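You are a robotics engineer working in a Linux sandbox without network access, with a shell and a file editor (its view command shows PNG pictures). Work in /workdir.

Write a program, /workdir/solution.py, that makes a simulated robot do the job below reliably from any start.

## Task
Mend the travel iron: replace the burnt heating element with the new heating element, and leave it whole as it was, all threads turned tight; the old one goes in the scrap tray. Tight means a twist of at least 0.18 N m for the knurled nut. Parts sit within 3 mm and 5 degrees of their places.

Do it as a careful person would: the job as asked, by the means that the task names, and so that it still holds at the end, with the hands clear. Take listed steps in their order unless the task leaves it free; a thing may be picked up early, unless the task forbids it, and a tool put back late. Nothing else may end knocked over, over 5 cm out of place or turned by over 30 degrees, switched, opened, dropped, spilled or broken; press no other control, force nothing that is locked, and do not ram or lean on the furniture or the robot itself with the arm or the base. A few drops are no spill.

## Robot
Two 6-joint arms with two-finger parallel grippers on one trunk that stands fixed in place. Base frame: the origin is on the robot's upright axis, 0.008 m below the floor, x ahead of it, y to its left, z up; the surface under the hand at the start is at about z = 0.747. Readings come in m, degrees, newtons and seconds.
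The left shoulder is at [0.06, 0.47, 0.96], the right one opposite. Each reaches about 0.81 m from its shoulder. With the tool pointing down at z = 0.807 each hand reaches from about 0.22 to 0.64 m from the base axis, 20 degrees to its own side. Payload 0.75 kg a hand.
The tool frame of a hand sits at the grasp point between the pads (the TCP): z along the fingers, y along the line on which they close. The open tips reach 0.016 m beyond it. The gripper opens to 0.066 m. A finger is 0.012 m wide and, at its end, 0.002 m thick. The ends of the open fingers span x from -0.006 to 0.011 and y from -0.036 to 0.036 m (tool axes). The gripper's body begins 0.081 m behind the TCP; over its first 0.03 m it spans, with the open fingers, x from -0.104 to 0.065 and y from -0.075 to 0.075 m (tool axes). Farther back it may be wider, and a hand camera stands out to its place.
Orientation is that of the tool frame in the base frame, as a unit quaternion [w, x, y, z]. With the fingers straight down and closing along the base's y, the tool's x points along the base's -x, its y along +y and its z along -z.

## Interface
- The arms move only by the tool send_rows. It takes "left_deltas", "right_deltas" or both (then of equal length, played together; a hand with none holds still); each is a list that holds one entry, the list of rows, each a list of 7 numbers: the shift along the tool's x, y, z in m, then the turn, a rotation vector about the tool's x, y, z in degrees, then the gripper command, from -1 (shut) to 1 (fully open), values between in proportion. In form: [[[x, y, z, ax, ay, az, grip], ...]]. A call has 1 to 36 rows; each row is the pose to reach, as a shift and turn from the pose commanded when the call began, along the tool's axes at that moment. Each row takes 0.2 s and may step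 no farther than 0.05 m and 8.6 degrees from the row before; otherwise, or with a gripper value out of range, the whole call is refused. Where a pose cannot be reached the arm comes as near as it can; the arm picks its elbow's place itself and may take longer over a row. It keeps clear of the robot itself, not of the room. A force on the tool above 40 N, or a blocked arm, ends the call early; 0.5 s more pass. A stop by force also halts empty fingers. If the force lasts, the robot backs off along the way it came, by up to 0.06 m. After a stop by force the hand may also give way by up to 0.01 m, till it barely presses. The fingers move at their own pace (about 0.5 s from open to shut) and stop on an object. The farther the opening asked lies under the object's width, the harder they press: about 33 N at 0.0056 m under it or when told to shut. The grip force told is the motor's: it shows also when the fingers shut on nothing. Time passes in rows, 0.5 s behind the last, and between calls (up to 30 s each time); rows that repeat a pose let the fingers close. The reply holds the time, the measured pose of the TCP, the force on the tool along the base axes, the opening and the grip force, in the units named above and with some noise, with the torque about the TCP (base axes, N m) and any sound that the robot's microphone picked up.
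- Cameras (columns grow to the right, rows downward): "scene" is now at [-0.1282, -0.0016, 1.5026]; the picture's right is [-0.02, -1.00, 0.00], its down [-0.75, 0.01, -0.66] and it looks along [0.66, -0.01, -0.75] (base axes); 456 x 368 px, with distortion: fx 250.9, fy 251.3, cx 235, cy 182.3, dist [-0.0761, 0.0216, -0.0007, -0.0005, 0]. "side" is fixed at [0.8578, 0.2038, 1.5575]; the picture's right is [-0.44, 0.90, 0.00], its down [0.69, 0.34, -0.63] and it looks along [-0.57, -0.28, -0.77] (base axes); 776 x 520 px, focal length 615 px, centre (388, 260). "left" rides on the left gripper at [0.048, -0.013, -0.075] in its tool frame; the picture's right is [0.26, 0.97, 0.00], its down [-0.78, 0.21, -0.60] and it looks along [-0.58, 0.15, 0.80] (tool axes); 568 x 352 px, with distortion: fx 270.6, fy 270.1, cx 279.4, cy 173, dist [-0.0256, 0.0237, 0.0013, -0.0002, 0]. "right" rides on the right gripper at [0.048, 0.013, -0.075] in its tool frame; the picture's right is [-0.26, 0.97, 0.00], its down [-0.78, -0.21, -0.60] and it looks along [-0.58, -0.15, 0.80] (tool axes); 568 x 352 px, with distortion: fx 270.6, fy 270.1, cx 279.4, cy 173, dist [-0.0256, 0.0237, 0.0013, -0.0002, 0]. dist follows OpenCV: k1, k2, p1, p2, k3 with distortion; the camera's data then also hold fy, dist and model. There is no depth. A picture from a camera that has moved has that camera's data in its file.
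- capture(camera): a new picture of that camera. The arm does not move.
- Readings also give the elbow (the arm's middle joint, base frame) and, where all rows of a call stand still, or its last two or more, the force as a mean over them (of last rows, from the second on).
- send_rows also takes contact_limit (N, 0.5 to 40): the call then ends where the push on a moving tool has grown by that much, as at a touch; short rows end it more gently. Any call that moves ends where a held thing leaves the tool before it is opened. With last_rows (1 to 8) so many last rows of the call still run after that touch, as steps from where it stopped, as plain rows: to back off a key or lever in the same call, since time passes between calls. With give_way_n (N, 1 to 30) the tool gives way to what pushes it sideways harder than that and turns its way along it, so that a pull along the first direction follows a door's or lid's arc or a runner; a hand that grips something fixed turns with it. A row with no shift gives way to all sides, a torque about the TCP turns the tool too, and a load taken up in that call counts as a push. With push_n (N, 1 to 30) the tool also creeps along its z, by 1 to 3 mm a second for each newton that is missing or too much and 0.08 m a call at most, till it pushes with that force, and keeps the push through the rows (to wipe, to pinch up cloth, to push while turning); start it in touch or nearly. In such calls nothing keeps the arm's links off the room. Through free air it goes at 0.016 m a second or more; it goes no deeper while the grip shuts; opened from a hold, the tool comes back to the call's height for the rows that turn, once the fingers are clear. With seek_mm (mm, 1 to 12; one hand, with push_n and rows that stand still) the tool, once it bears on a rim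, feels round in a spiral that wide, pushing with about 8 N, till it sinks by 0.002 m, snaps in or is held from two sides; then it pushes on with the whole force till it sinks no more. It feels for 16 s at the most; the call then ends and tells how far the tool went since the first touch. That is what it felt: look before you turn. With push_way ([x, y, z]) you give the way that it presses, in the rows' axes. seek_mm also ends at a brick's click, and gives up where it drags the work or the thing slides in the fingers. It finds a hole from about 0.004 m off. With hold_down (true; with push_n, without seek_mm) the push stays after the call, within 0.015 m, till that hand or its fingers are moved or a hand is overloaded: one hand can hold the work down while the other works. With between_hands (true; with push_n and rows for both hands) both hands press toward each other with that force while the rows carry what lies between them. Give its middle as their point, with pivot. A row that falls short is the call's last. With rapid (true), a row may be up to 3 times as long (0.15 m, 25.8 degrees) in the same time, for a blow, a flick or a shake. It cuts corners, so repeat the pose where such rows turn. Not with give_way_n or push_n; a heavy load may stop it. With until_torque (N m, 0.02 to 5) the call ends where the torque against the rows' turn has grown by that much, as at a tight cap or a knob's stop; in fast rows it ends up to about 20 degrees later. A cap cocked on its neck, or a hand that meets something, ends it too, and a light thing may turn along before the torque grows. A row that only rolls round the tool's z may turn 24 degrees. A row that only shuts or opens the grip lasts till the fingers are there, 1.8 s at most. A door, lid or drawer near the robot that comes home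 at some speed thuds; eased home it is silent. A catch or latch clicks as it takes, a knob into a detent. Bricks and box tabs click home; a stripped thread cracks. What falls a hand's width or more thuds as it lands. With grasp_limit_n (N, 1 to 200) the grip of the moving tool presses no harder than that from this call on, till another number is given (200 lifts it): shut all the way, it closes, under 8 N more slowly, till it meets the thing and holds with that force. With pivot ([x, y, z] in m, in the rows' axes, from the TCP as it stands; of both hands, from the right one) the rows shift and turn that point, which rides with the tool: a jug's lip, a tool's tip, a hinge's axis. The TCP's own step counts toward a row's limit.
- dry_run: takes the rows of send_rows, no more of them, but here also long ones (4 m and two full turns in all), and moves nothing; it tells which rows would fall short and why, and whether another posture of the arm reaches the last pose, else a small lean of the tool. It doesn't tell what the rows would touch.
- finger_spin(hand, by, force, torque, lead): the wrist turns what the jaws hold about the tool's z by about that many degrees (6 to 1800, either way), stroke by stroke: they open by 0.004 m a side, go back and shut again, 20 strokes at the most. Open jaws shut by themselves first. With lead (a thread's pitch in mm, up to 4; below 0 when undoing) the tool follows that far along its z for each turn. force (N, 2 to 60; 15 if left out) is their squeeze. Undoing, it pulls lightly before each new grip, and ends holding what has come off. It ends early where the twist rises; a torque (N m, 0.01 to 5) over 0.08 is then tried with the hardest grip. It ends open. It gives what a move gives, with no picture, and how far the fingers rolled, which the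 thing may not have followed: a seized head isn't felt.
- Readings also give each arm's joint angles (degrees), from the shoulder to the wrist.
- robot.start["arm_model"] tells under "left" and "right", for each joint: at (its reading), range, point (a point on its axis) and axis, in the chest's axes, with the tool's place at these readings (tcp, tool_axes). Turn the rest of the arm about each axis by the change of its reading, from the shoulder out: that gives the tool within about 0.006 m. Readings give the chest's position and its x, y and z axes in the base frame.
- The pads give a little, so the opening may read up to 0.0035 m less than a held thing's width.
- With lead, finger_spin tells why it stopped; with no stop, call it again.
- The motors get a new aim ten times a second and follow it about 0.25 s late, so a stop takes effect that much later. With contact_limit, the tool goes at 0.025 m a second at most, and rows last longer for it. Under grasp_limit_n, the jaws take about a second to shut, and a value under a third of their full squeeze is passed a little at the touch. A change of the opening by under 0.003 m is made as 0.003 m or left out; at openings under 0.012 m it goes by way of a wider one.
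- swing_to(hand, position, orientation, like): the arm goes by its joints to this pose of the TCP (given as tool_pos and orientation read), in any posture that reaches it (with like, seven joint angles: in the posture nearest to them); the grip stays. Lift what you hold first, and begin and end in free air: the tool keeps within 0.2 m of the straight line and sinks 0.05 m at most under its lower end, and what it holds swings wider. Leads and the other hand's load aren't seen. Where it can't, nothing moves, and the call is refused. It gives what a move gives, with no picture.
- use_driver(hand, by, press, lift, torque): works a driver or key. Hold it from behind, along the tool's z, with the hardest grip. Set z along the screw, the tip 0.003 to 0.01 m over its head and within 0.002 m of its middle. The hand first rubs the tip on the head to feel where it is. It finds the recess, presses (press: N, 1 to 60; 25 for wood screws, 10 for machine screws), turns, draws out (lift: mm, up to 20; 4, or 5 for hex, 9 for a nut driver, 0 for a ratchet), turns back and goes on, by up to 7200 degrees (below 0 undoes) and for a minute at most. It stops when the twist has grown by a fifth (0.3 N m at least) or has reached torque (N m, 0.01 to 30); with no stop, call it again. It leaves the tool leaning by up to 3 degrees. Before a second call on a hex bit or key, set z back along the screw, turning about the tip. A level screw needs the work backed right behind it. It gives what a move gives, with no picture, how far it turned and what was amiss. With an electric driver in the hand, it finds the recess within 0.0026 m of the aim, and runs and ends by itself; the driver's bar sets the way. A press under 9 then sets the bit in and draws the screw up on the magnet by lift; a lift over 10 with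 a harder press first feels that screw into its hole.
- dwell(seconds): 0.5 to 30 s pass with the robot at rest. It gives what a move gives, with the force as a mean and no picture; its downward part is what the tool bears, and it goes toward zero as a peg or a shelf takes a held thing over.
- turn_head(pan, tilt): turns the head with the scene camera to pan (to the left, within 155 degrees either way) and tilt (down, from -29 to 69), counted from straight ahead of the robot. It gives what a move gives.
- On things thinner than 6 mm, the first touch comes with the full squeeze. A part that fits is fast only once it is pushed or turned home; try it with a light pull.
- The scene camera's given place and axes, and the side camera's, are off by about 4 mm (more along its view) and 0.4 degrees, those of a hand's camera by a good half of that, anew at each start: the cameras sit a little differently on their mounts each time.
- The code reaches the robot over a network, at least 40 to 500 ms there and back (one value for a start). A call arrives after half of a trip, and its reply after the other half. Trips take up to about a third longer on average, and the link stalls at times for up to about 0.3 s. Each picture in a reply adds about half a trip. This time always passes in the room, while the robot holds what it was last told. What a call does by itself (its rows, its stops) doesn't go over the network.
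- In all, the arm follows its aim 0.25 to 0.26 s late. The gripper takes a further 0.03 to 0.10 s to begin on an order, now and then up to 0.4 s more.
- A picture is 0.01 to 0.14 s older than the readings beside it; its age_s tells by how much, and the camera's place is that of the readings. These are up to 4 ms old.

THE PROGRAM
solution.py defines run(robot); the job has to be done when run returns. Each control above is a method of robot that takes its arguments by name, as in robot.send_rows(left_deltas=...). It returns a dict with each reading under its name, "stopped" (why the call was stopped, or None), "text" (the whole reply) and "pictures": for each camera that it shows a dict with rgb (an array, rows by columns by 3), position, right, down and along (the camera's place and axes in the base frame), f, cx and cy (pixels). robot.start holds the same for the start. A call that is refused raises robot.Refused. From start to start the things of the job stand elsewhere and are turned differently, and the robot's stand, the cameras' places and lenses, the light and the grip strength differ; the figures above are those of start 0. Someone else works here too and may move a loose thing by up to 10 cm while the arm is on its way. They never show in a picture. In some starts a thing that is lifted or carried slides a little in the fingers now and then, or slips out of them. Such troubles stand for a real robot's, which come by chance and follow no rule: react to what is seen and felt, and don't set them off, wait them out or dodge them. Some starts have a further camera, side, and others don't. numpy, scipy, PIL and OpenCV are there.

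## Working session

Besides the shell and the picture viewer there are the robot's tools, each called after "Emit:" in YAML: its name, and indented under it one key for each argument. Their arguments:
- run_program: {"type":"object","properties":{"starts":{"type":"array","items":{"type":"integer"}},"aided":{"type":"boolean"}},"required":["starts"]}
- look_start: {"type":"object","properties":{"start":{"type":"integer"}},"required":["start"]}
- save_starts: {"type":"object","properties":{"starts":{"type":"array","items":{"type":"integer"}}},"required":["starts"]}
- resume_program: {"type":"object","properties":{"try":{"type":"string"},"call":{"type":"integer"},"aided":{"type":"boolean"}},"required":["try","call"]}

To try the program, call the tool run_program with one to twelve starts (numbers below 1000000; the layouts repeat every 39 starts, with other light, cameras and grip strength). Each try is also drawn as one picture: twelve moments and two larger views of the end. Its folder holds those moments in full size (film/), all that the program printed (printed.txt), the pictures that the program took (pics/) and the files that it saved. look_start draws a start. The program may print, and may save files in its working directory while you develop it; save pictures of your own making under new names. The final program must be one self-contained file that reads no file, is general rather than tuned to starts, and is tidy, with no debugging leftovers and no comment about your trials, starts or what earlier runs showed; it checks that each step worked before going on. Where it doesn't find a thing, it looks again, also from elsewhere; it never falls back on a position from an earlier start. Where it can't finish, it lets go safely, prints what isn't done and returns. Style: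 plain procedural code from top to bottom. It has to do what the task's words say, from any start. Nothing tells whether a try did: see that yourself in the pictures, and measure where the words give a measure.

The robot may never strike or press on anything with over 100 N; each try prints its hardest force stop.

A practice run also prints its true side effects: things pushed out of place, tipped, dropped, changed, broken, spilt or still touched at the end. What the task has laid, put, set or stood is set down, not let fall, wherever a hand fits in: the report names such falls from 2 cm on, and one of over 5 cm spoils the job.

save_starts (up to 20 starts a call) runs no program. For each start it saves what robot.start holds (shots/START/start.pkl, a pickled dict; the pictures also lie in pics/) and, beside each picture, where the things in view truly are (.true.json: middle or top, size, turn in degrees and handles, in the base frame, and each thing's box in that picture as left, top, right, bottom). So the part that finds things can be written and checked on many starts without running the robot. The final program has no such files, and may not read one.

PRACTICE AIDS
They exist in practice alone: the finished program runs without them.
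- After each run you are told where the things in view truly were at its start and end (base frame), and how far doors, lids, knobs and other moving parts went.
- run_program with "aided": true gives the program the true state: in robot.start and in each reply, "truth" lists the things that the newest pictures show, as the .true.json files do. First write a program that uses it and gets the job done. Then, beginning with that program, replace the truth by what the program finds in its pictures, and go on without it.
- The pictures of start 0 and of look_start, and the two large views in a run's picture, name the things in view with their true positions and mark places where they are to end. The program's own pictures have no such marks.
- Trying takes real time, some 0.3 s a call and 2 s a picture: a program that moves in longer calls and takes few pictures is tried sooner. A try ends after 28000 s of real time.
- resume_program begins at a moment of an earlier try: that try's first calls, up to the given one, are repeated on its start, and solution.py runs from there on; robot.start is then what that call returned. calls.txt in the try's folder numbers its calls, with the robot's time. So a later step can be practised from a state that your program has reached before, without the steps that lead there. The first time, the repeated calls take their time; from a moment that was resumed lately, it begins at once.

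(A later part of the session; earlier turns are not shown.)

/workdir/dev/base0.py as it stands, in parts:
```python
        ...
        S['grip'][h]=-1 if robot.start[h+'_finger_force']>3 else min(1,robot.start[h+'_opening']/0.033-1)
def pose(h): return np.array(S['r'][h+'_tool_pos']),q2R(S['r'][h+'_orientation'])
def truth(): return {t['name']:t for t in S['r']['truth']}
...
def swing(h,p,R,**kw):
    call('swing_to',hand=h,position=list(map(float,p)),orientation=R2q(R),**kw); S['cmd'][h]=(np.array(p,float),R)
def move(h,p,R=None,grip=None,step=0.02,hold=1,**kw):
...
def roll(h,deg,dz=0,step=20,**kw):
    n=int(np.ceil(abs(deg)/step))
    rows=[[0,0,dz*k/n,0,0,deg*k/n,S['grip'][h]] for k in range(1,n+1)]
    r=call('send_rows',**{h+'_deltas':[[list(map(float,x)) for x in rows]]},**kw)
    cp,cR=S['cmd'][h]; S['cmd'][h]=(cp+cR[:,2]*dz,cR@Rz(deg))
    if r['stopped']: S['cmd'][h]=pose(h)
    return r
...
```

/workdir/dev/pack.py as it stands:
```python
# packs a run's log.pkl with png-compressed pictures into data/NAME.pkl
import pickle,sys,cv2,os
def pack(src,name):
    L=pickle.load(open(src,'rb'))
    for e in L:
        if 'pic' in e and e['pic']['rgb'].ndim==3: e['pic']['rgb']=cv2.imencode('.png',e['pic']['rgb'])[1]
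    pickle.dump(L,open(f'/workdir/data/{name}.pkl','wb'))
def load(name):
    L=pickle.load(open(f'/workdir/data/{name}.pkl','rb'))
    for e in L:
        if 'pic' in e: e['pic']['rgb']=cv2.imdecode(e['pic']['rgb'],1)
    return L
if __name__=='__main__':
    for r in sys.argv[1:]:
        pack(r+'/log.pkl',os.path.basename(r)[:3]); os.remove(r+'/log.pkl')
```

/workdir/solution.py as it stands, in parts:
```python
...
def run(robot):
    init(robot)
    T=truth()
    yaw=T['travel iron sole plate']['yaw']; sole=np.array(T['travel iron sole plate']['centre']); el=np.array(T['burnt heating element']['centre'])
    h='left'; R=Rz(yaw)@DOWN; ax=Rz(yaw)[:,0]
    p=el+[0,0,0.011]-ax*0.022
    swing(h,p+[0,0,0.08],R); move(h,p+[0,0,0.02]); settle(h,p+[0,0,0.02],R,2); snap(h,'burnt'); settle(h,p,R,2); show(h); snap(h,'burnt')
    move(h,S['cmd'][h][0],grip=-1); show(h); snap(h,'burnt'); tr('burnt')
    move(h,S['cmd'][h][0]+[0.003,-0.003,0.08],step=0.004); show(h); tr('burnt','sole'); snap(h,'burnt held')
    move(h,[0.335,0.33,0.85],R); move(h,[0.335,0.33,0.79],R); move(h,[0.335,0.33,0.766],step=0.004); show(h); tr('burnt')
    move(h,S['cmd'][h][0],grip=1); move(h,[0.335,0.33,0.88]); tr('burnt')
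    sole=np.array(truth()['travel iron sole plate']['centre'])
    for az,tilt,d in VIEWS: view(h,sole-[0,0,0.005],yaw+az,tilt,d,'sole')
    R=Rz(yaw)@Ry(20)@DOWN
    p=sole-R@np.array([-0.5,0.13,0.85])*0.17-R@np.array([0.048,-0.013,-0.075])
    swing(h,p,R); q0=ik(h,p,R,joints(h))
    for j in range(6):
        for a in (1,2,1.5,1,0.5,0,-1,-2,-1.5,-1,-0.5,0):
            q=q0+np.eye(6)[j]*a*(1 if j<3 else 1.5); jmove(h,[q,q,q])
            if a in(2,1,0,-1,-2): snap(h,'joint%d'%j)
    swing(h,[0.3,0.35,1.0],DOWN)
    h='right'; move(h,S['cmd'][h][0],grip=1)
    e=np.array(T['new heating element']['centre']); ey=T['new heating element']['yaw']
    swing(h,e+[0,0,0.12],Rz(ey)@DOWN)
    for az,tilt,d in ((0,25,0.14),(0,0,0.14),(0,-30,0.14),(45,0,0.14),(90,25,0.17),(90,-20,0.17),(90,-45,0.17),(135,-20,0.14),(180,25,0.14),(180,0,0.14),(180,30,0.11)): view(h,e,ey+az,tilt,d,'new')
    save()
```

View /tmp/z.png

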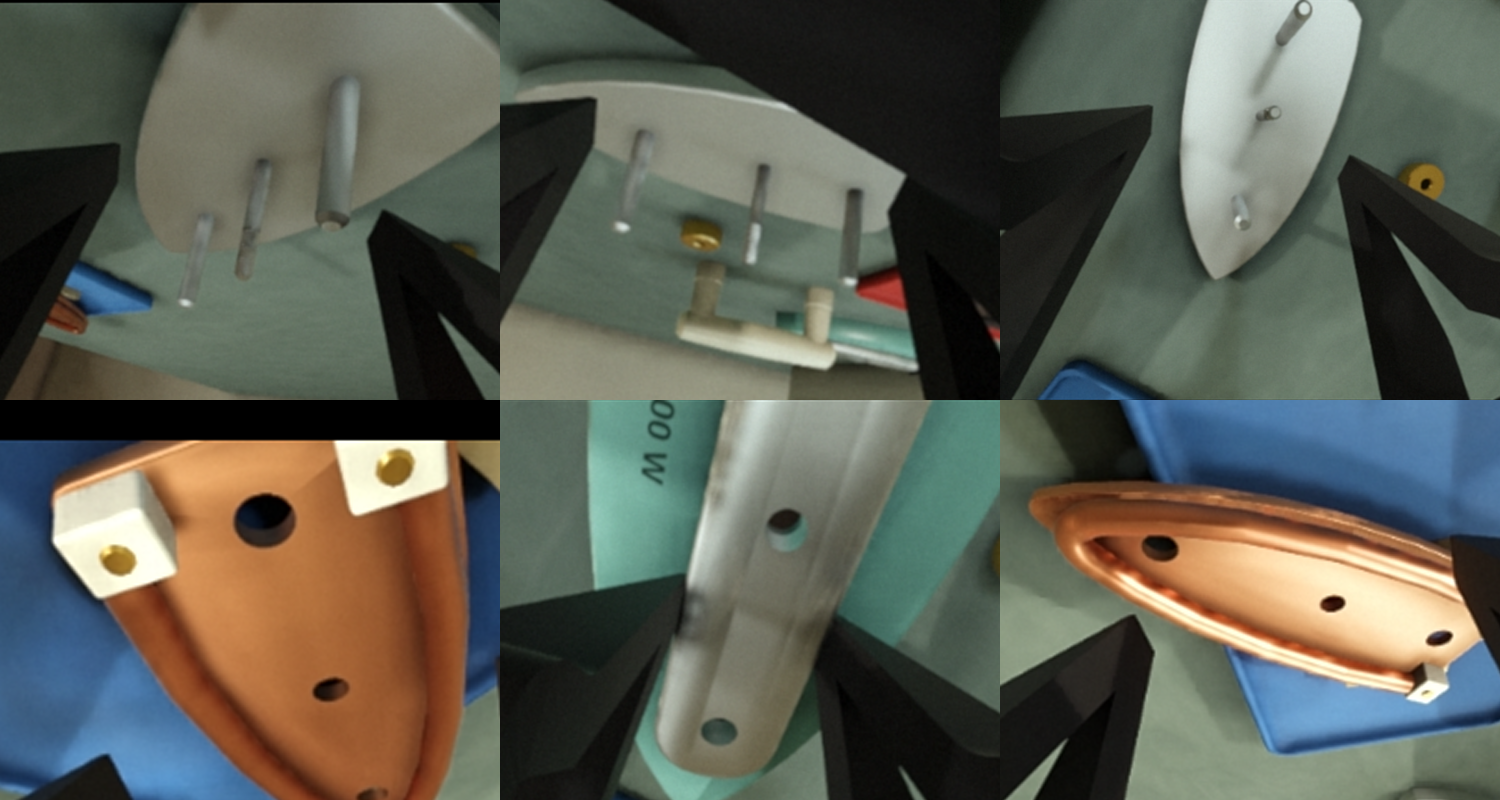

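```bash
cd /workdir; mkdir -p src; cat > src/a_geometry.py <<'E'
"""Mend the travel iron: swap its burnt heating element for the new one.

The iron is a stack on the three pins of its sole plate: element, hood, knurled
nut, handle. The arms' readings are too rough for these fits, so every part is
located by laying the contours of a model over the hand cameras' pictures.

Poses are 4 x 4 matrices in metres; angles are in degrees.
"""
from types import SimpleNamespace as Record

import cv2
import numpy as np
from scipy.spatial.transform import Rotation

UP = np.array([0.0, 0.0, 1.0])
HANDS = ("left", "right")
OTHER = {"left": "right", "right": "left"}


class Trouble(Exception):
    """A step could not be done."""


# ---------------------------------------------------------------- poses

def shift(x, y, z):
    pose = np.eye(4)
    pose[:3, 3] = x, y, z
    return pose


def turn(axis, angle):
    """A turn about the x, y or z axis."""
    i, j = {"x": (1, 2), "y": (2, 0), "z": (0, 1)}[axis]
    c, s = np.cos(np.radians(angle)), np.sin(np.radians(angle))
    pose = np.eye(4)
    pose[i, i], pose[i, j], pose[j, i], pose[j, j] = c, -s, s, c
    return pose


def to_pose(step):
    """The pose given by a shift and a rotation vector."""
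    pose = shift(*step[:3])
    pose[:3, :3] = cv2.Rodrigues(np.radians(np.asarray(step[3:6], float)))[0]
    return pose


def to_step(pose):
    return np.r_[pose[:3, 3], Rotation.from_matrix(pose[:3, :3]).as_rotvec(degrees=True)]


def inverse(pose):
    return np.linalg.inv(pose)


def scaled(size):
    return np.diag([size, size, size, 1.0])


def apply(pose, points):
    return np.asarray(points) @ pose[:3, :3].T + pose[:3, 3]


def length(vectors):
    return np.linalg.norm(vectors, axis=-1)


def wrap(angle):
    return (angle + 180) % 360 - 180


def bearing(vector):
    return np.degrees(np.arctan2(vector[1], vector[0]))


def yaw_of(pose):
    return bearing(pose[:2, 0])


def tilt_of(pose):
    return np.degrees(np.arccos(np.clip(pose[2, 2], -1, 1)))


def raised(pose, height):
    return shift(0, 0, height) @ pose


def gap(pose, goal):
    """Shift and turn from pose to goal, along the base axes."""
    return np.r_[goal[:3, 3] - pose[:3, 3], to_step(goal @ inverse(pose))[3:]]


def nudged(pose, step):
    """The pose after a shift, and a turn about its own origin, along the base axes."""
    return shift(*pose[:3, 3]) @ to_pose(step) @ shift(*-pose[:3, 3]) @ pose


E
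cat > src/b_mesh.py <<'E'
# ---------------------------------------------------------------- models

def mesh(*solids):
    """Join solids, each (material, rings in mm[, rings that show as creases])."""
    points, faces, face_stuff, edges, sides, creased = [], [], [], [], [], []
    for stuff, rings, *creases in solids:
        rings = np.array(rings, float) / 1000
        m, n = rings.shape[:2]
        index = sum(map(len, points)) + np.arange(m * n).reshape(m, n)
        onward, ahead = np.roll(index, -1, 1), np.roll(rings, -1, 1)
        points += [rings.reshape(-1, 3), rings[[0, -1]].mean(1)]
        hubs = np.repeat(index.max() + np.array([[1], [2]]), n, 1)
        for corners in ((index[:-1], onward[:-1], onward[1:]), (index[:-1], onward[1:], index[1:]),
                        (onward[0], index[0], hubs[0]), (index[-1], onward[-1], hubs[1])):
            faces.append(np.stack(corners, -1).reshape(-1, 3))
            face_stuff += [list(COLOURS).index(stuff)] * len(faces[-1])
        caps = np.cross(rings, ahead).sum(1, keepdims=True).repeat(n, 1)
        walls = np.cross(ahead[1:] - rings[:-1], rings[1:] - ahead[:-1])
        normals = np.concatenate([-caps[:1], walls, caps[-1:]])
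        edges += [np.stack([index, onward], -1), np.stack([index[:-1], index[1:]], -1)]
        sides += [np.stack([normals[:-1], normals[1:]], 2), np.stack([walls, np.roll(walls, 1, 1)], 2)]
        creased += [np.repeat(np.isin(np.arange(m), creases), n), np.zeros((m - 1) * n, bool)]
    return Record(points=np.vstack(points), faces=np.vstack(faces), stuff=np.array(face_stuff),
                  edges=np.vstack([e.reshape(-1, 2) for e in edges]), creased=np.concatenate(creased),
                  sides=np.vstack([s.reshape(-1, 2, 3) for s in sides]))


def lathe(x, y, profile, corners=20):
    """Rings about an upright axis, from (radius, z) pairs."""
    a = np.arange(corners) * 2 * np.pi / corners
    return np.array([np.c_[x + r * np.cos(a), y + r * np.sin(a), np.full(corners, z)] for r, z in profile])


def rounded_box(x0, x1, y0, y1, radius, z, corners=4):
    a = np.linspace(0, np.pi / 2, corners)
    hubs = [(x1 - radius, y1 - radius), (x0 + radius, y1 - radius),
            (x0 + radius, y0 + radius), (x1 - radius, y0 + radius)]
    return np.vstack([np.c_[x + radius * np.cos(a + i * np.pi / 2), y + radius * np.sin(a + i * np.pi / 2),
                            np.full(corners, z)] for i, (x, y) in enumerate(hubs)])


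def flank(heel, nose, half, z, belly, power, waist, tip, corner):
    """The right half of a flat-iron outline, from the heel to the nose."""
    rear, front = np.linspace(heel + corner, belly, 4)[:-1], np.linspace(belly, nose, 14)
    rear_half = half * (1 - waist * ((belly - rear) / (belly - heel)) ** 2)
    front_half = half - (half - tip) * ((front - belly) / (nose - belly)) ** power
    x = np.r_[heel, rear, front]
    return np.c_[x, -np.r_[rear_half[0] - corner, rear_half, front_half], np.full(len(x), z)]


def outline(*shape):
    side = flank(*shape)
    return np.vstack([side, side[::-1] * [1, -1, 1]])


def tube(path, radius):
    along = np.gradient(path, axis=0)
    across = np.cross(UP, along / length(along)[:, None])
    a = np.arange(10)[:, None] * np.pi / 5
    return [p + radius * (np.cos(a) * side + np.sin(a) * UP) for p, side in zip(path, across)]


E
cat > src/d_vision.py <<'E'
# ---------------------------------------------------------------- pictures

def make_view(picture):
    """A picture with its camera's pose (as read) and lens."""
    pose = shift(*picture["position"])
    axes = np.array([picture["right"], picture["down"], picture["along"]], float).T
    pose[:3, :3] = Rotation.from_matrix(axes).as_matrix()
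    rgb = np.asarray(picture["rgb"], np.float32)
    lens = np.array([[picture["f"], 0, picture["cx"]], [0, picture.get("fy", picture["f"]), picture["cy"]], [0, 0, 1]])
    return Record(pose=pose, rgb=cv2.GaussianBlur(rgb, (0, 0), 0.6), lens=lens,
                  dist=np.array(picture.get("dist", np.zeros(5)), float))


def to_pixels(view, points):
    """Project points that are given in the camera's frame."""
    x, y = (points[..., i] / np.maximum(points[..., 2], 0.005) for i in (0, 1))
    k1, k2, p1, p2, k3 = view.dist
    rr = np.minimum(x * x + y * y, 3)
    gain = 1 + rr * (k1 + rr * (k2 + rr * k3))
    bent = np.stack([x * gain + 2 * p1 * x * y + p2 * (rr + 2 * x * x),
                     y * gain + p1 * (rr + 2 * y * y) + 2 * p2 * x * y], -1)
    return bent * view.lens.diagonal()[:2] + view.lens[:2, 2] - 0.5


def on_level(view, camera, pixels, height):
    """Where the rays through these pixels meet a level plane."""
    flat = cv2.undistortPoints(np.array(pixels, float).reshape(-1, 1, 2) + 0.5, view.lens, view.dist)[:, 0]
    rays = np.c_[flat, np.ones(len(flat))] @ camera[:3, :3].T
    return camera[:3, 3] + rays * ((height - camera[2, 3]) / np.minimum(rays[:, 2:], -1e-3))


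def in_picture(view, pixels, margin=3):
    return ((pixels > margin) & (pixels < np.array(view.rgb.shape[1::-1]) - 1 - margin)).all(-1)


def tint(rgb):
    """Log brightness, redness and blueness: their differences don't depend on the light's colour."""
    r, g, b = np.moveaxis(np.log(rgb + 8), -1, 0)
    return np.stack([(r + g + b) / 3, r - g, b - g], -1)


def cast_rays(rays, corners, stuff):
    """Depth and material of the nearest triangle along each ray (x/z, y/z)."""
    flat = corners[..., :2] / corners[..., 2:]
    a, b = flat[:, 1] - flat[:, 0], flat[:, 2] - flat[:, 0]
    area = a[:, 0] * b[:, 1] - a[:, 1] * b[:, 0]
    front = np.flatnonzero(area < -1e-12)
    low, high = flat[front].min(1).astype(np.float32).T, flat[front].max(1).astype(np.float32).T
    x, y = rays.astype(np.float32).T[..., None]
    ray, face = np.nonzero((x >= low[0]) & (x <= high[0]) & (y >= low[1]) & (y <= high[1]))
    face = front[face]
    d = rays[ray] - flat[face, 0]
    u = (d[:, 0] * b[face, 1] - d[:, 1] * b[face, 0]) / area[face]
    v = (a[face, 0] * d[:, 1] - a[face, 1] * d[:, 0]) / area[face]
    shares = np.c_[1 - u - v, u, v]
    nearness = (shares / corners[face, :, 2]).sum(1)
    order = np.argsort(nearness)
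    order = order[shares[order].min(1) >= 0]
    depth, seen = np.full(len(rays), 9.0), np.zeros(len(rays), int)
    depth[ray[order]], seen[ray[order]] = 1 / nearness[order], stuff[face[order]]
    return depth, seen


def contours(view, bodies):
    """Sample the visible contours of bodies, given as (model, pose in the camera's frame)."""
    clouds = [apply(pose, model.points) for model, pose in bodies]
    starts = np.cumsum([0] + [len(c) for c in clouds])
    points, ends = np.vstack(clouds), []
    for (model, pose), start in zip(bodies, starts):
        sight = inverse(pose)[:3, 3] - model.points[model.edges].mean(1)
        facing = np.einsum("esk,ek->es", model.sides, sight) > 0
        ends.append(model.edges[(facing.sum(1) == 1) | (model.creased & facing.any(1))] + start)
    ends = np.vstack(ends)
    ends = ends[(points[ends, 2] > 0.01).all(1)]
    span = length(np.diff(to_pixels(view, points[ends]), axis=1)[:, 0]).clip(1e-6, 600) / 5
    counts = np.ceil(span).astype(int)
    edge = np.repeat(np.arange(len(ends)), counts)
    share = ((np.arange(len(edge)) - (np.cumsum(counts) - counts)[edge] + 0.5) / counts[edge])[:, None]
    a, b = points[ends[edge, 0]], points[ends[edge, 1]]
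    spot = a + share * (b - a)
    keep = np.flatnonzero(in_picture(view, to_pixels(view, spot)) & (span[edge] > 0.05))
    spot, onward = spot[keep], (spot + 0.01 * (b - a))[keep]
    pixel = to_pixels(view, spot)
    normal = (to_pixels(view, onward) - pixel)[:, ::-1] * [1, -1]
    normal /= length(normal)[:, None] + 1e-12
    corners = np.vstack([cloud[model.faces] for cloud, (model, _) in zip(clouds, bodies)])
    stuff = np.concatenate([model.stuff for model, _ in bodies])
    ahead = (corners[..., 2] > 0.003).all(1)
    rays = spot[:, :2] / spot[:, 2:]
    depth, seen = cast_rays(np.vstack([rays - 0.001 * normal, rays + 0.001 * normal]), corners[ahead], stuff[ahead])
    shown = depth.reshape(2, -1).max(0) > spot[:, 2] - 0.0006
    keep = keep[shown]
    return Record(ends=ends[edge[keep]], share=share[keep], weight=(span / counts)[edge[keep]], pixel=pixel[shown],
                  normal=normal[shown], stuff=seen.reshape(2, -1).T[shown],
                  body=np.searchsorted(starts, ends[edge[keep], 0], "right") - 1)


def find_edges(view, samples, reach):
    """Offsets of the picture's edges across each sample, and how well each fits the two materials."""
    steps = np.arange(-reach - 3, reach + 4)
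    tangent = samples.normal[:, ::-1] * [1, -1]
    line = samples.pixel[:, None] + steps[:, None] * samples.normal[:, None]
    profile = np.mean([cv2.remap(view.rgb, (line + side * tangent[:, None]).astype(np.float32), None,
                                 cv2.INTER_LINEAR, borderMode=cv2.BORDER_REPLICATE) for side in (-1.2, 0, 1.2)], 0)
    change = profile[:, 2:] - profile[:, :-2]
    slope = length(change - 0.6 * change.mean(-1, keepdims=True))
    before, here, after = slope[:, 1:-3], slope[:, 2:-2], slope[:, 3:-1]
    peak = (here > before) & (here >= after)
    offset = steps[3:-3] + np.where(peak, 0.5 * (before - after) / np.minimum(before - 2 * here + after, -1e-6), 0)
    tints = tint(profile)
    mean, spread = (np.array(column) for column in zip(*COLOURS.values()))
    expected = mean[samples.stuff[:, 1]] - mean[samples.stuff[:, 0]]
    variance = (spread[samples.stuff] ** 2).sum(1)
    step = tints[:, 5:-1] - tints[:, 1:-5]
    distinct = np.sqrt((expected ** 2 / variance).sum(1))[:, None]
    agreement = np.einsum("sjk,sk->sj", step, expected / variance) / (distinct + 1e-6)
    likeness = 1 / (1 + np.exp(np.clip(-4 * np.minimum(distinct, 1.5) * (agreement - 0.15 * distinct), -30, 30)))
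    contrast = here / (0.035 * profile[:, 3:-3].mean(-1) + 2.5)
    return offset, peak * likeness * contrast ** 2 / (1 + contrast ** 2)


def sample_pixels(view, bodies, samples):
    points = np.vstack([apply(pose, model.points) for model, pose in bodies])
    a, b = points[samples.ends[:, 0]], points[samples.ends[:, 1]]
    return to_pixels(view, a + samples.share * (b - a))


def align(views, arrange, x, blurs):
    """Fit unknowns x, counted in their own standard deviations, to the edges in the views.

    arrange(x) gives the bodies for each view. blurs are the expected errors in
    pixels, round by round. Gives x, its information matrix and, for each view,
    the samples with how well each one lies on an edge.
    """
    unit = np.eye(len(x))
    for blur in blurs:
        scenes, varied = arrange(x), [arrange(x + 0.01 * d) for d in unit]
        found = []
        for i, view in enumerate(views):
            s = contours(view, scenes[i])
            s.offset, s.fit = find_edges(view, s, int(3 * blur + 2))
            s.slope = np.stack([((sample_pixels(view, v[i], s) - s.pixel) * s.normal).sum(1) * 100 for v in varied], 1)
            found.append(s)
        step = np.zeros(len(x))
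        for width in np.linspace(blur, 0.7 * blur, 6):
            information, pull = unit.copy(), -x
            for s in found:
                near = s.fit * np.exp(-0.5 * ((s.offset - (s.slope @ step)[:, None]) / width) ** 2)
                s.support = near.sum(1) / (near.sum(1) + 0.15)
                trust = s.weight * s.support / (1 + width ** 2)
                information += s.slope.T @ (s.slope * trust[:, None])
                pull = pull + s.slope.T @ (trust * (near * s.offset).sum(1) / (near.sum(1) + 1e-9))
            step = np.linalg.solve(information, pull)
        x = x + step
    return x, information, found


E
cat > dev/shape.py <<'E'
# parametric shapes for model fitting
import json,os
COLOURS = {
    "table": ((0, 0, 0), (0.5, 0.06, 0.08)),
    "teal": ((0.2, -0.3, 0.05), (0.5, 0.08, 0.08)),
    "steel": ((0.45, 0.15, 0.12), (0.5, 0.07, 0.1)),
    "brass": ((0, 0.45, -0.9), (0.6, 0.15, 0.3)),
    "cream": ((0.55, 0.17, 0.0), (0.4, 0.05, 0.1)),
    "copper": ((0.1, 0.65, -0.35), (0.6, 0.2, 0.2)),
    "soot": ((-0.9, 0.3, 0.1), (0.3, 0.15, 0.15)),
    "black": ((-1.3, 0.1, 0.1), (0.3, 0.2, 0.2)),
    "hole": ((-0.6, 0.1, 0.1), (0.4, 0.4, 0.4)),
}
P0=dict(belly=-22,power=2.2,waist=0.11,tip=1.5,corner=4,s_ch=0.8,s_cz=0.8,s_in=0.8,
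 rear=-45,front=54,pin_r=3.7,pin_z=54,pin_t=2.2,pin_c=2.5,stud_r=3,stud_t=2,stud_c=1.5,
 h1z=27,h1h=-68,h1n=100,h1w=39.5,h2z=32,h2h=-66,h2n=92,h2w=34,h3z=36,h3h=-63,h3n=78,h3w=22,
 p0=-60,p1=69,pw=16,pr=12,pz0=36,pz1=42,pc=1,r0=-67,r1=-62,rw=19,rz=30,hole_r=4.3,mid_r=3.7,
 n_c=0.8,n_h=3.3,
 b_z=94.4,b_e=11,b_c=7.5,b_x=60.5,po_r=9.5,po_r2=9,po_z=57,
 e0=-58,ew=29.5,e_belly=-20,e_power=2.2,e_waist=0.11,e_tip=1.5,e_corner=2,e_t=5,t_n=74,t_w=25,t_z=7,t_r=3.3,t_belly=-20,t_power=2.2,t_waist=0.1,t_tip=1.5,
 k0=-57,k1=-46,ky0=15,ky1=26,kz=13,e_hole=4.3,e_mid=3.7,dot=2.5)
def build(P):
    p=Record(**P); sh=(p.belly,p.power,p.waist,p.tip,p.corner); M={}
    pins=[("steel",lathe(x,0,[(p.pin_r,11),(p.pin_r,p.pin_z-p.pin_c),(p.pin_t,p.pin_z)],12),2) for x in(p.rear,p.front)]
    pins.append(("steel",lathe(0,0,[(p.stud_r,11),(p.stud_r,57-p.stud_c),(p.stud_t,57)],12),2))
    M['sole']=mesh(("steel",[outline(-73+p.s_in,107-p.s_in,45-p.s_in,0,*sh),outline(-73,107,45,12-p.s_cz,*sh),outline(-73+p.s_ch,107-p.s_ch,45-p.s_ch,12,*sh)],1),*pins)
    def dome(h,n,w,z): return outline(h,n,w,z,h+(p.belly+73)/180*(n-h),*sh[1:])
    M['hood']=mesh(("teal",[dome(-71.5,105.5,43.5,12.1),dome(p.h1h,p.h1n,p.h1w,p.h1z),dome(p.h2h,p.h2n,p.h2w,p.h2z),dome(p.h3h,p.h3n,p.h3w,p.h3z)]),
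      ("steel",[rounded_box(p.p0,p.p1,-p.pw,p.pw,p.pr,p.pz0,6),rounded_box(p.p0,p.p1,-p.pw,p.pw,p.pr,p.pz1-p.pc,6),rounded_box(p.p0+p.pc,p.p1-p.pc,-p.pw+p.pc,p.pw-p.pc,p.pr-p.pc,p.pz1,6)]),
      ("black",[rounded_box(p.r0,p.r1,-p.rw,p.rw,1,z,2) for z in(p.rz,45.7)]),
      *[("hole",lathe(x,0,[(r,p.pz1),(r,p.pz1+.05)],14)) for x,r in((p.rear,p.hole_r),(0,p.mid_r),(p.front,p.hole_r))])
    M['nut']=mesh(("brass",lathe(0,0,[(13-p.n_c,42),(13,42+p.n_c),(13,55-p.n_c),(13-p.n_c,55)],28)),("hole",lathe(0,0,[(p.n_h,55),(p.n_h,55.05)],14)))
    mid=(p.rear+p.front)/2
    prof=[(p.b_c,-64)]+[(12.5-(12.5-p.b_e)*t*t,t*p.b_x) for t in np.linspace(-1,1,7)]+[(p.b_c,64)]
    M['handle']=mesh(("cream",lathe(0,p.b_z,prof)[...,[2,0,1]]+[mid,0,0]),*[("cream",lathe(x,0,[(p.po_r2,42.4),(p.po_r,p.po_z),(p.po_r,88)])) for x in(p.rear,p.front)])
    es=(p.e_belly,p.e_power,p.e_waist,p.e_tip,p.e_corner)
    path=outline(p.k1-1,p.t_n,p.t_w,12+p.t_z,p.t_belly,p.t_power,p.t_waist,p.t_tip,0)[1:-1]
    for name,st,bl in(('new','copper','cream'),('burnt','soot','soot')):
        M[name]=mesh((st,[outline(p.e0,p.e0+139.7,p.ew,z,*es) for z in(12.1,12+p.e_t)]),(st,tube(path,p.t_r)),
          *[(bl,[rounded_box(p.k0,p.k1,a,b,0.5,z,2) for z in(12+p.e_t,12+p.kz)],1) for a,b in((p.ky0,p.ky1),(-p.ky1,-p.ky0))],
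          *[("brass",lathe((p.k0+p.k1)/2,s*(p.ky0+p.ky1)/2,[(p.dot,12+p.kz),(p.dot,25.5)],10)) for s in(1,-1)],
          *[("hole",lathe(x,0,[(r,12+p.e_t),(r,12.05+p.e_t)],14)) for x,r in((p.rear,p.e_hole),(0,p.e_mid),(p.front,p.e_hole))])
    return M
E
cat > dev/lib.py <<'E'
import sys,glob,json,os,pickle
sys.path.insert(0,'/workdir/dev')
for f in('src/a_geometry.py','src/b_mesh.py','src/d_vision.py','dev/shape.py'): exec(open('/workdir/'+f).read())
from pack import load
np.set_printoptions(precision=3,suppress=True,linewidth=200)
def tool(r,h):
    T=shift(*r[h+'_tool_pos']); q=r[h+'_orientation']; T[:3,:3]=Rotation.from_quat([*q[1:],q[0]]).as_matrix(); return T
def draw(view,s,k=1.0,crop=None,text=''):
    H,W=view.rgb.shape[:2]; x,y,w=crop or (W/2,H/2,W); ow,oh=int(568*k),int(352*k); z=ow/w
    im=cv2.warpAffine(np.clip(view.rgb[:,:,::-1],0,255).astype(np.uint8),np.array([[z,0,ow/2-z*x],[0,z,oh/2-z*y]]),(ow,oh),flags=cv2.INTER_CUBIC)
    if s is not None:
        sup=getattr(s,'support',np.ones(len(s.pixel)))
        for p,u in zip(s.pixel,sup):
            cv2.circle(im,tuple(np.round((z*(p-[x,y])+[ow/2,oh/2])*16).astype(int).tolist()),14,(0,255,255) if u>0.5 else(255,0,255),-1,cv2.LINE_AA,4)
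    cv2.putText(im,text,(4,14),0,0.45,(255,255,255),1)
    return im
def grid(ims,n,f='/tmp/z.png'):
    ims=list(ims)
    while len(ims)%n: ims.append(ims[0]*0)
    cv2.imwrite(f,np.vstack([np.hstack(ims[i:i+n]) for i in range(0,len(ims),n)]))
NAMES={'travel iron sole plate':('sole',17,28.5,.18),'travel iron hood':('hood',17,29,.177),'knurled nut':('nut',0,48.5,.026),'travel iron handle':('handle',4.6,74.6,.128),'new heating element':('new',11.85,18.75,.1397),'burnt heating element':('burnt',11.85,18.75,.1397)}
def true_poses(truth):
    T={t['name']:t for t in truth}; so=T['travel iron sole plate']; k=(so['size'][0]+so['size'][1])/0.27; out={}
    for n,t in T.items():
        if n in NAMES:
            a,x,z,_=NAMES[n]; out[a]=shift(*t['centre'])@turn('z',t['yaw'])@shift(-x*k/1000,0,-z*k/1000)
    return out,k
E
cat > /tmp/a.py <<'E'
exec(open('/workdir/dev/lib.py').read())
import time
M=build(P0)
E=[e for n in('006','008','011','013') for e in load(n) if 'pic' in e and e['cam']!='side']
print([(i,e['tag']) for i,e in enumerate(E) if i==0 or e['tag']!=E[i-1]['tag']])
ims=[]
for i in(0,5,9,19,30,41,42,96,102):
    e=E[i]; v=make_view(e['pic']); TP,k=true_poses(e['truth'])
    arr=lambda x:[[(M[n],inverse(v.pose@to_pose(x*[.005,.005,.005,3,3,3]))@T@scaled(k)) for n,T in TP.items() if length(T[:2,3]-TP['new' if e['tag']=='new' else 'sole'][:2,3])<.02]]
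    t=time.time(); x,I,f=align([v],arr,np.zeros(6),[8,5,3,2,1.2,1]); print(i,x*[5,5,5,3,3,3],time.time()-t,to_step(inverse(tool(e['r'],e['cam']))@v.pose)*[1000,1000,1000,1,1,1])
    ims.append(draw(v,f[0]))
grid(ims,3)
E
python3 /tmp/a.py
```

```text
[(0, ''), (7, 'nohandle'), (14, ''), (15, 'nut held'), (17, 'hood'), (27, 'hood held'), (28, 'burnt'), (39, 'burnt held'), (40, 'sole'), (50, 'joint0'), (58, 'joint1'), (66, 'joint2'), (74, 'joint3'), (82, 'joint4'), (90, 'joint5'), (98, 'new')]
0 [-3.785  3.533  1.447  1.524  3.042 -3.776] 0.08501887321472168 [ 47.088 -11.715 -75.945 -31.165 -24.095  72.489]
5 [-2.525  2.312  1.161  0.206  0.428  2.226] 0.08558058738708496 [ 46.786  13.598 -74.263 -25.631 -33.316 100.833]
9 [-7.916  4.762  1.323  3.724  3.384 -2.86 ] 0.07248353958129883 [ 46.94  -12.013 -75.542 -31.111 -24.003  72.488]
19 [-7.008  5.615  1.219  4.232  3.021 -3.219] 0.06132340431213379 [ 46.785 -11.738 -75.882 -31.04  -24.036  72.519]
30 [-6.845 -3.368 -4.214  0.469  2.609 -3.705] 0.07828450202941895 [ 46.825 -11.971 -75.649 -31.093 -24.057  72.452]
41 [-9.753 -0.762 -2.405  0.422  2.435 -3.912] 0.023264646530151367 [ 46.896 -11.714 -76.005 -31.092 -24.099  72.536]
42 [-6.741 -3.15  -5.079  0.633  2.225 -2.815] 0.023226261138916016 [ 47.095 -11.659 -75.774 -30.966 -24.101  72.448]
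96 [-8.794  0.323 -0.75  -0.049  1.791 -2.399] 0.01922607421875 [ 46.893 -11.979 -76.056 -31.204 -24.096  72.475]
102 [ 1.691 -4.151 -5.75  -1.162  0.448 -0.432] 0.03679609298706055 [ 46.693  13.925 -73.92  -25.538 -33.362 100.912]
```

View /tmp/z.png

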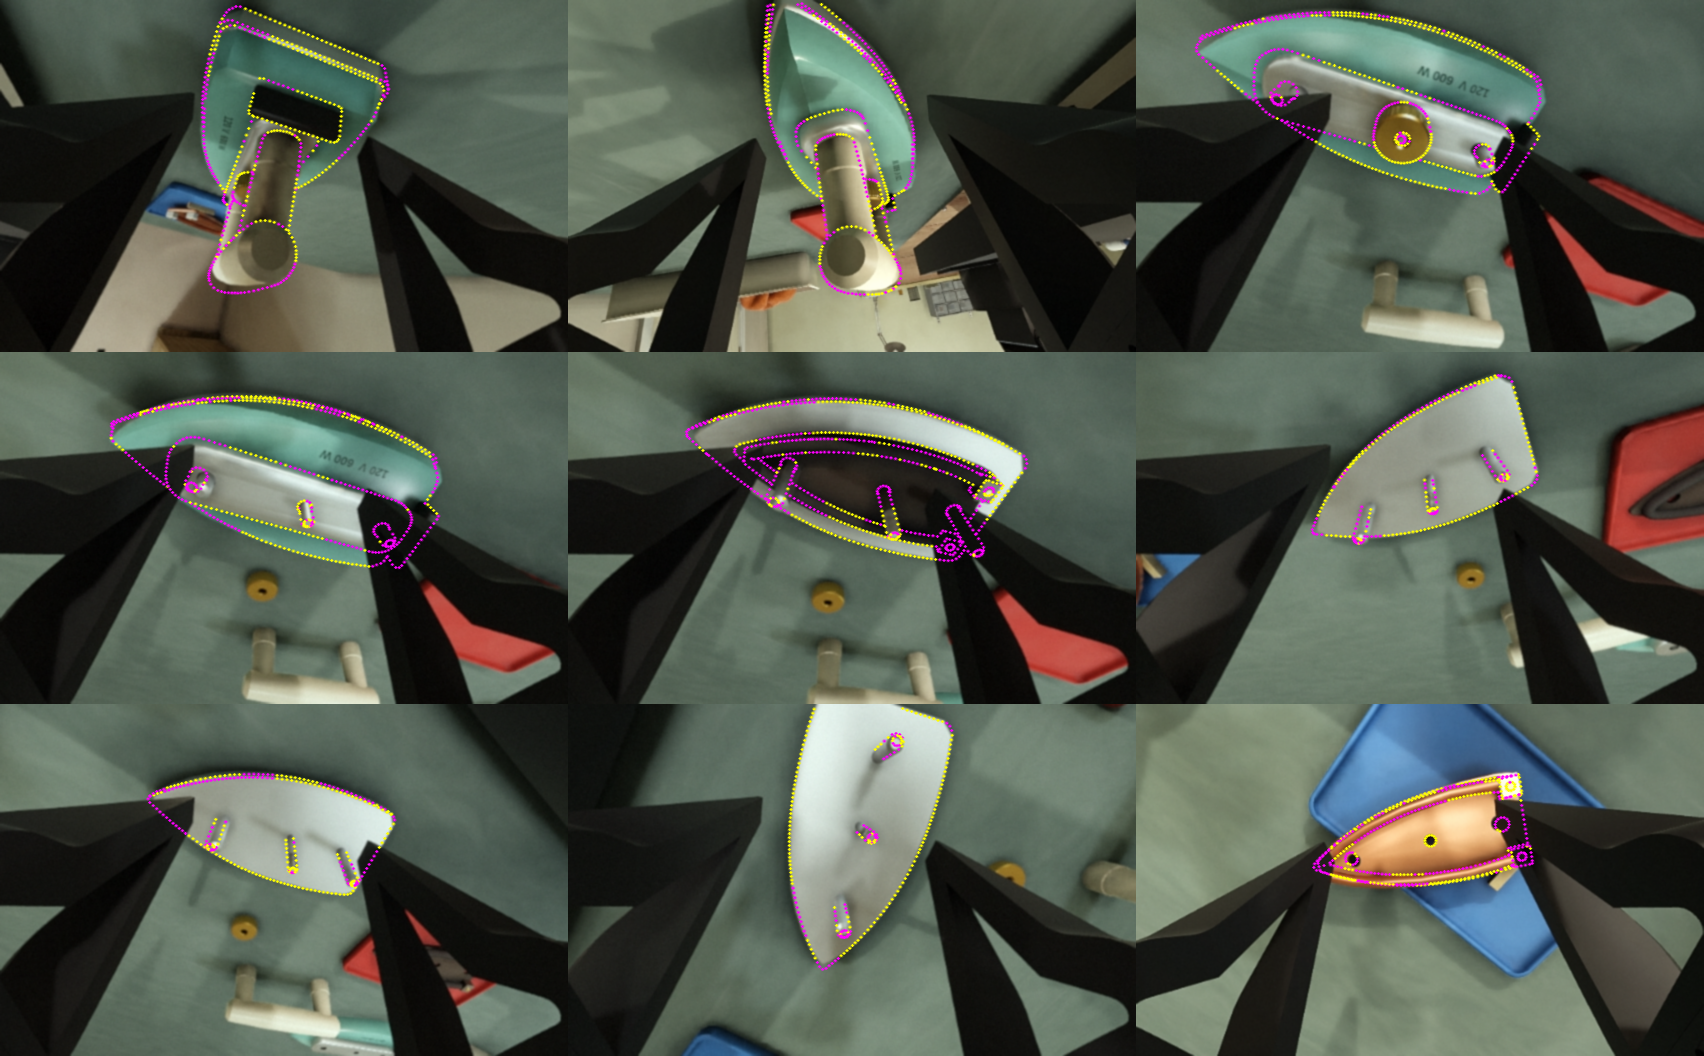

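```bash
cd /workdir; cat >> dev/shape.py <<'E'
F0=dict(f0=-6,f1=6,g0=-22,g1=22,gy=0,gy2=0,fy=0,fz=16)
def fingers(P):
    p=Record(**P); out=[]
    for s in(1,-1):
        rings=np.array([[(p.g1,p.gy,-35),(p.g1,p.gy+14,-35),(p.g0,p.gy2+14,-35),(p.g0,p.gy2,-35)],[(p.f1,p.fy,p.fz),(p.f1,p.fy+2,p.fz),(p.f0,p.fy+2,p.fz),(p.f0,p.fy,p.fz)]])
        out.append(mesh(("black",(rings*[1,s,1])[:,::s])))
    return out
E
cat >> dev/lib.py <<'E'
def bundle(items,P,sig,builder,blurs,free=None):
    """items: Records with view, x, arr(M,x). Shared shape P."""
    keys=[k for k in P if free is None or k in free]; Pinit=dict(P); P=dict(P); sg=np.array([sig(k) for k in keys])
    for blur in blurs:
        M=builder(P); MV=[builder({**P,k:P[k]+0.01*s}) for k,s in zip(keys,sg)]
        for it in items:
            n=len(it.x); s=it.s=contours(it.view,it.arr(M,it.x))
            if hasattr(it,'skip'): s.weight=s.weight*(s.body<it.skip)
            s.offset,s.fit=find_edges(it.view,s,int(3*blur+2))
            J=lambda b:((sample_pixels(it.view,b,s)-s.pixel)*s.normal).sum(1)*100
            s.A=np.stack([J(it.arr(M,it.x+0.01*d)) for d in np.eye(n)],1); s.B=np.stack([J(it.arr(m,it.x)) for m in MV],1); it.dx=np.zeros(n)
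        dp=np.zeros(len(keys))
        for width in np.linspace(blur,.7*blur,6):
            H=np.eye(len(keys)); g=-np.array([P[k]-Pinit[k] for k in keys])/sg
            for it in items:
                s=it.s; near=s.fit*np.exp(-.5*((s.offset-(s.A@it.dx+s.B@dp)[:,None])/width)**2); s.support=near.sum(1)/(near.sum(1)+.15)
                w=s.weight*s.support/(1+width**2); y=(near*s.offset).sum(1)/(near.sum(1)+1e-9)
                it.Hi=np.linalg.inv(np.eye(len(it.x))+s.A.T@(s.A*w[:,None])); it.C=s.A.T@(s.B*w[:,None]); it.g=s.A.T@(w*y)-it.x
                H+=s.B.T@(s.B*w[:,None])-it.C.T@it.Hi@it.C; g=g+s.B.T@(w*y)-it.C.T@it.Hi@it.g
            dp=np.linalg.solve(H,g)
            for it in items: it.dx=it.Hi@(it.g-it.C@dp)
        for it in items: it.x=it.x+it.dx
        for k,d in zip(keys,dp*sg): P[k]=float(P[k]+d)
    sd=np.sqrt(np.diag(np.linalg.inv(H)))*sg
    print('support',np.mean([np.average(it.s.support,weights=it.s.weight+1e-9) for it in items]))
    print(' '.join('%s=%.2f(%.2f)'%(k,P[k],d) for k,d in zip(keys,sd)))
    return P
E
cat > /tmp/a.py <<'E'
exec(open('/workdir/dev/lib.py').read())
items=[]
def add(pic,r,h,tag):
    v=make_view(pic); mount=inverse(tool(r,h))@v.pose; o=r[h+'_opening']/2
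    items.append(Record(view=v,x=np.zeros(6),h=h,tag=tag,mount=mount,arr=lambda M,x:[(m,inverse(mount@to_pose(x*[.0015,.0015,.0015,.2,.2,.2]))@shift(0,s*o,0)) for m,s in zip(M,(1,-1))]))
for s in range(39):
    st=pickle.load(open(f'shots/{s}/start.pkl','rb'))
    for h in HANDS: add(st['pictures'][h],st,h,s)
E=[e for n in('005','007','008','011','013') for e in load(n) if 'pic' in e and e['cam']!='side' and e['r'][e['cam']+'_opening']<.06]
for e in E: add(e['pic'],e['r'],e['cam'],e['r'][e['cam']+'_opening'])
F=bundle(items,F0,lambda k:3,fingers,[12,12,8,8,5,3,2,1.5,1,1])
for h in HANDS:
    A=np.array([to_step(it.mount)*[1000,1000,1000,1,1,1] for it in items[:78] if it.h==h]); X=np.array([it.x*[1.5,1.5,1.5,.2,.2,.2] for it in items[:78] if it.h==h])
    print(h,A.mean(0),A.std(0),X.mean(0),X.std(0))
for it in items[34:36]+items[78:]: print(it.h,it.tag,it.x*[1.5,1.5,1.5,.2,.2,.2])
json.dump(F,open('data/F.json','w'))
grid([draw(it.view,it.s) for it in [items[i] for i in(0,3,78,80,-3,-5)]],3)
E
python3 /tmp/a.py
```

```text
support 0.5746428769623765
f0=-2.82(0.17) f1=7.08(0.17) g0=-20.95(0.18) g1=19.00(0.16) gy=6.41(0.07) gy2=5.11(0.04) fy=0.29(0.04) fz=17.39(0.11)
left [ 46.937 -11.811 -75.848 -31.149 -23.96   72.446] [0.157 0.173 0.168 0.079 0.073 0.054] [-1.11  -0.494  0.586  0.004  0.033 -0.197] [1.326 1.437 2.368 0.134 0.08  0.129]
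right [ 46.766  13.66  -74.341 -25.651 -33.357 100.845] [0.204 0.163 0.182 0.093 0.078 0.067] [-0.748  0.221  0.151  0.009 -0.074  0.127] [1.381 1.366 2.847 0.129 0.068 0.15 ]
left 17 [-1.029 -1.08  -0.762  0.042  0.105 -0.21 ]
right 17 [ 1.017 -0.255 -2.78   0.168  0.045  0.183]
left 0.021 [-1.268 -1.049 -0.215  0.146  0.039  0.063]
left 0.0207 [-0.781 -1.152  0.493  0.154  0.056  0.096]
right 0.0129 [ 0.888  0.02  -2.175  0.209  0.059  0.064]
right 0.0129 [ 0.78   0.116 -2.411  0.219  0.057  0.099]
left 0.0204 [-0.498 -1.221  1.045  0.374 -0.086 -0.054]
left 0.0199 [-0.131 -0.824  1.213  0.392 -0.111 -0.151]
right 0.0129 [ 0.769 -0.002 -1.932  0.223  0.032  0.033]
left 0.0426 [-1.072 -0.673 -1.471  0.25   0.116 -0.254]
left 0.0232 [-0.869 -0.659 -0.792  0.135  0.013 -0.186]
left 0.0232 [-0.988 -0.69  -1.194  0.208  0.036 -0.117]
left 0.0501 [-1.454 -0.426 -1.482  0.22   0.133 -0.258]
left 0.0319 [-1.151 -0.453 -1.782  0.366  0.019 -0.46 ]
left 0.0319 [-1.094 -0.112 -2.152  0.36   0.033 -0.358]
left 0.0585 [-1.165 -1.066 -0.44   0.138  0.106 -0.22 ]
left 0.0585 [-1.251 -0.811 -0.465  0.201  0.076 -0.23 ]
```

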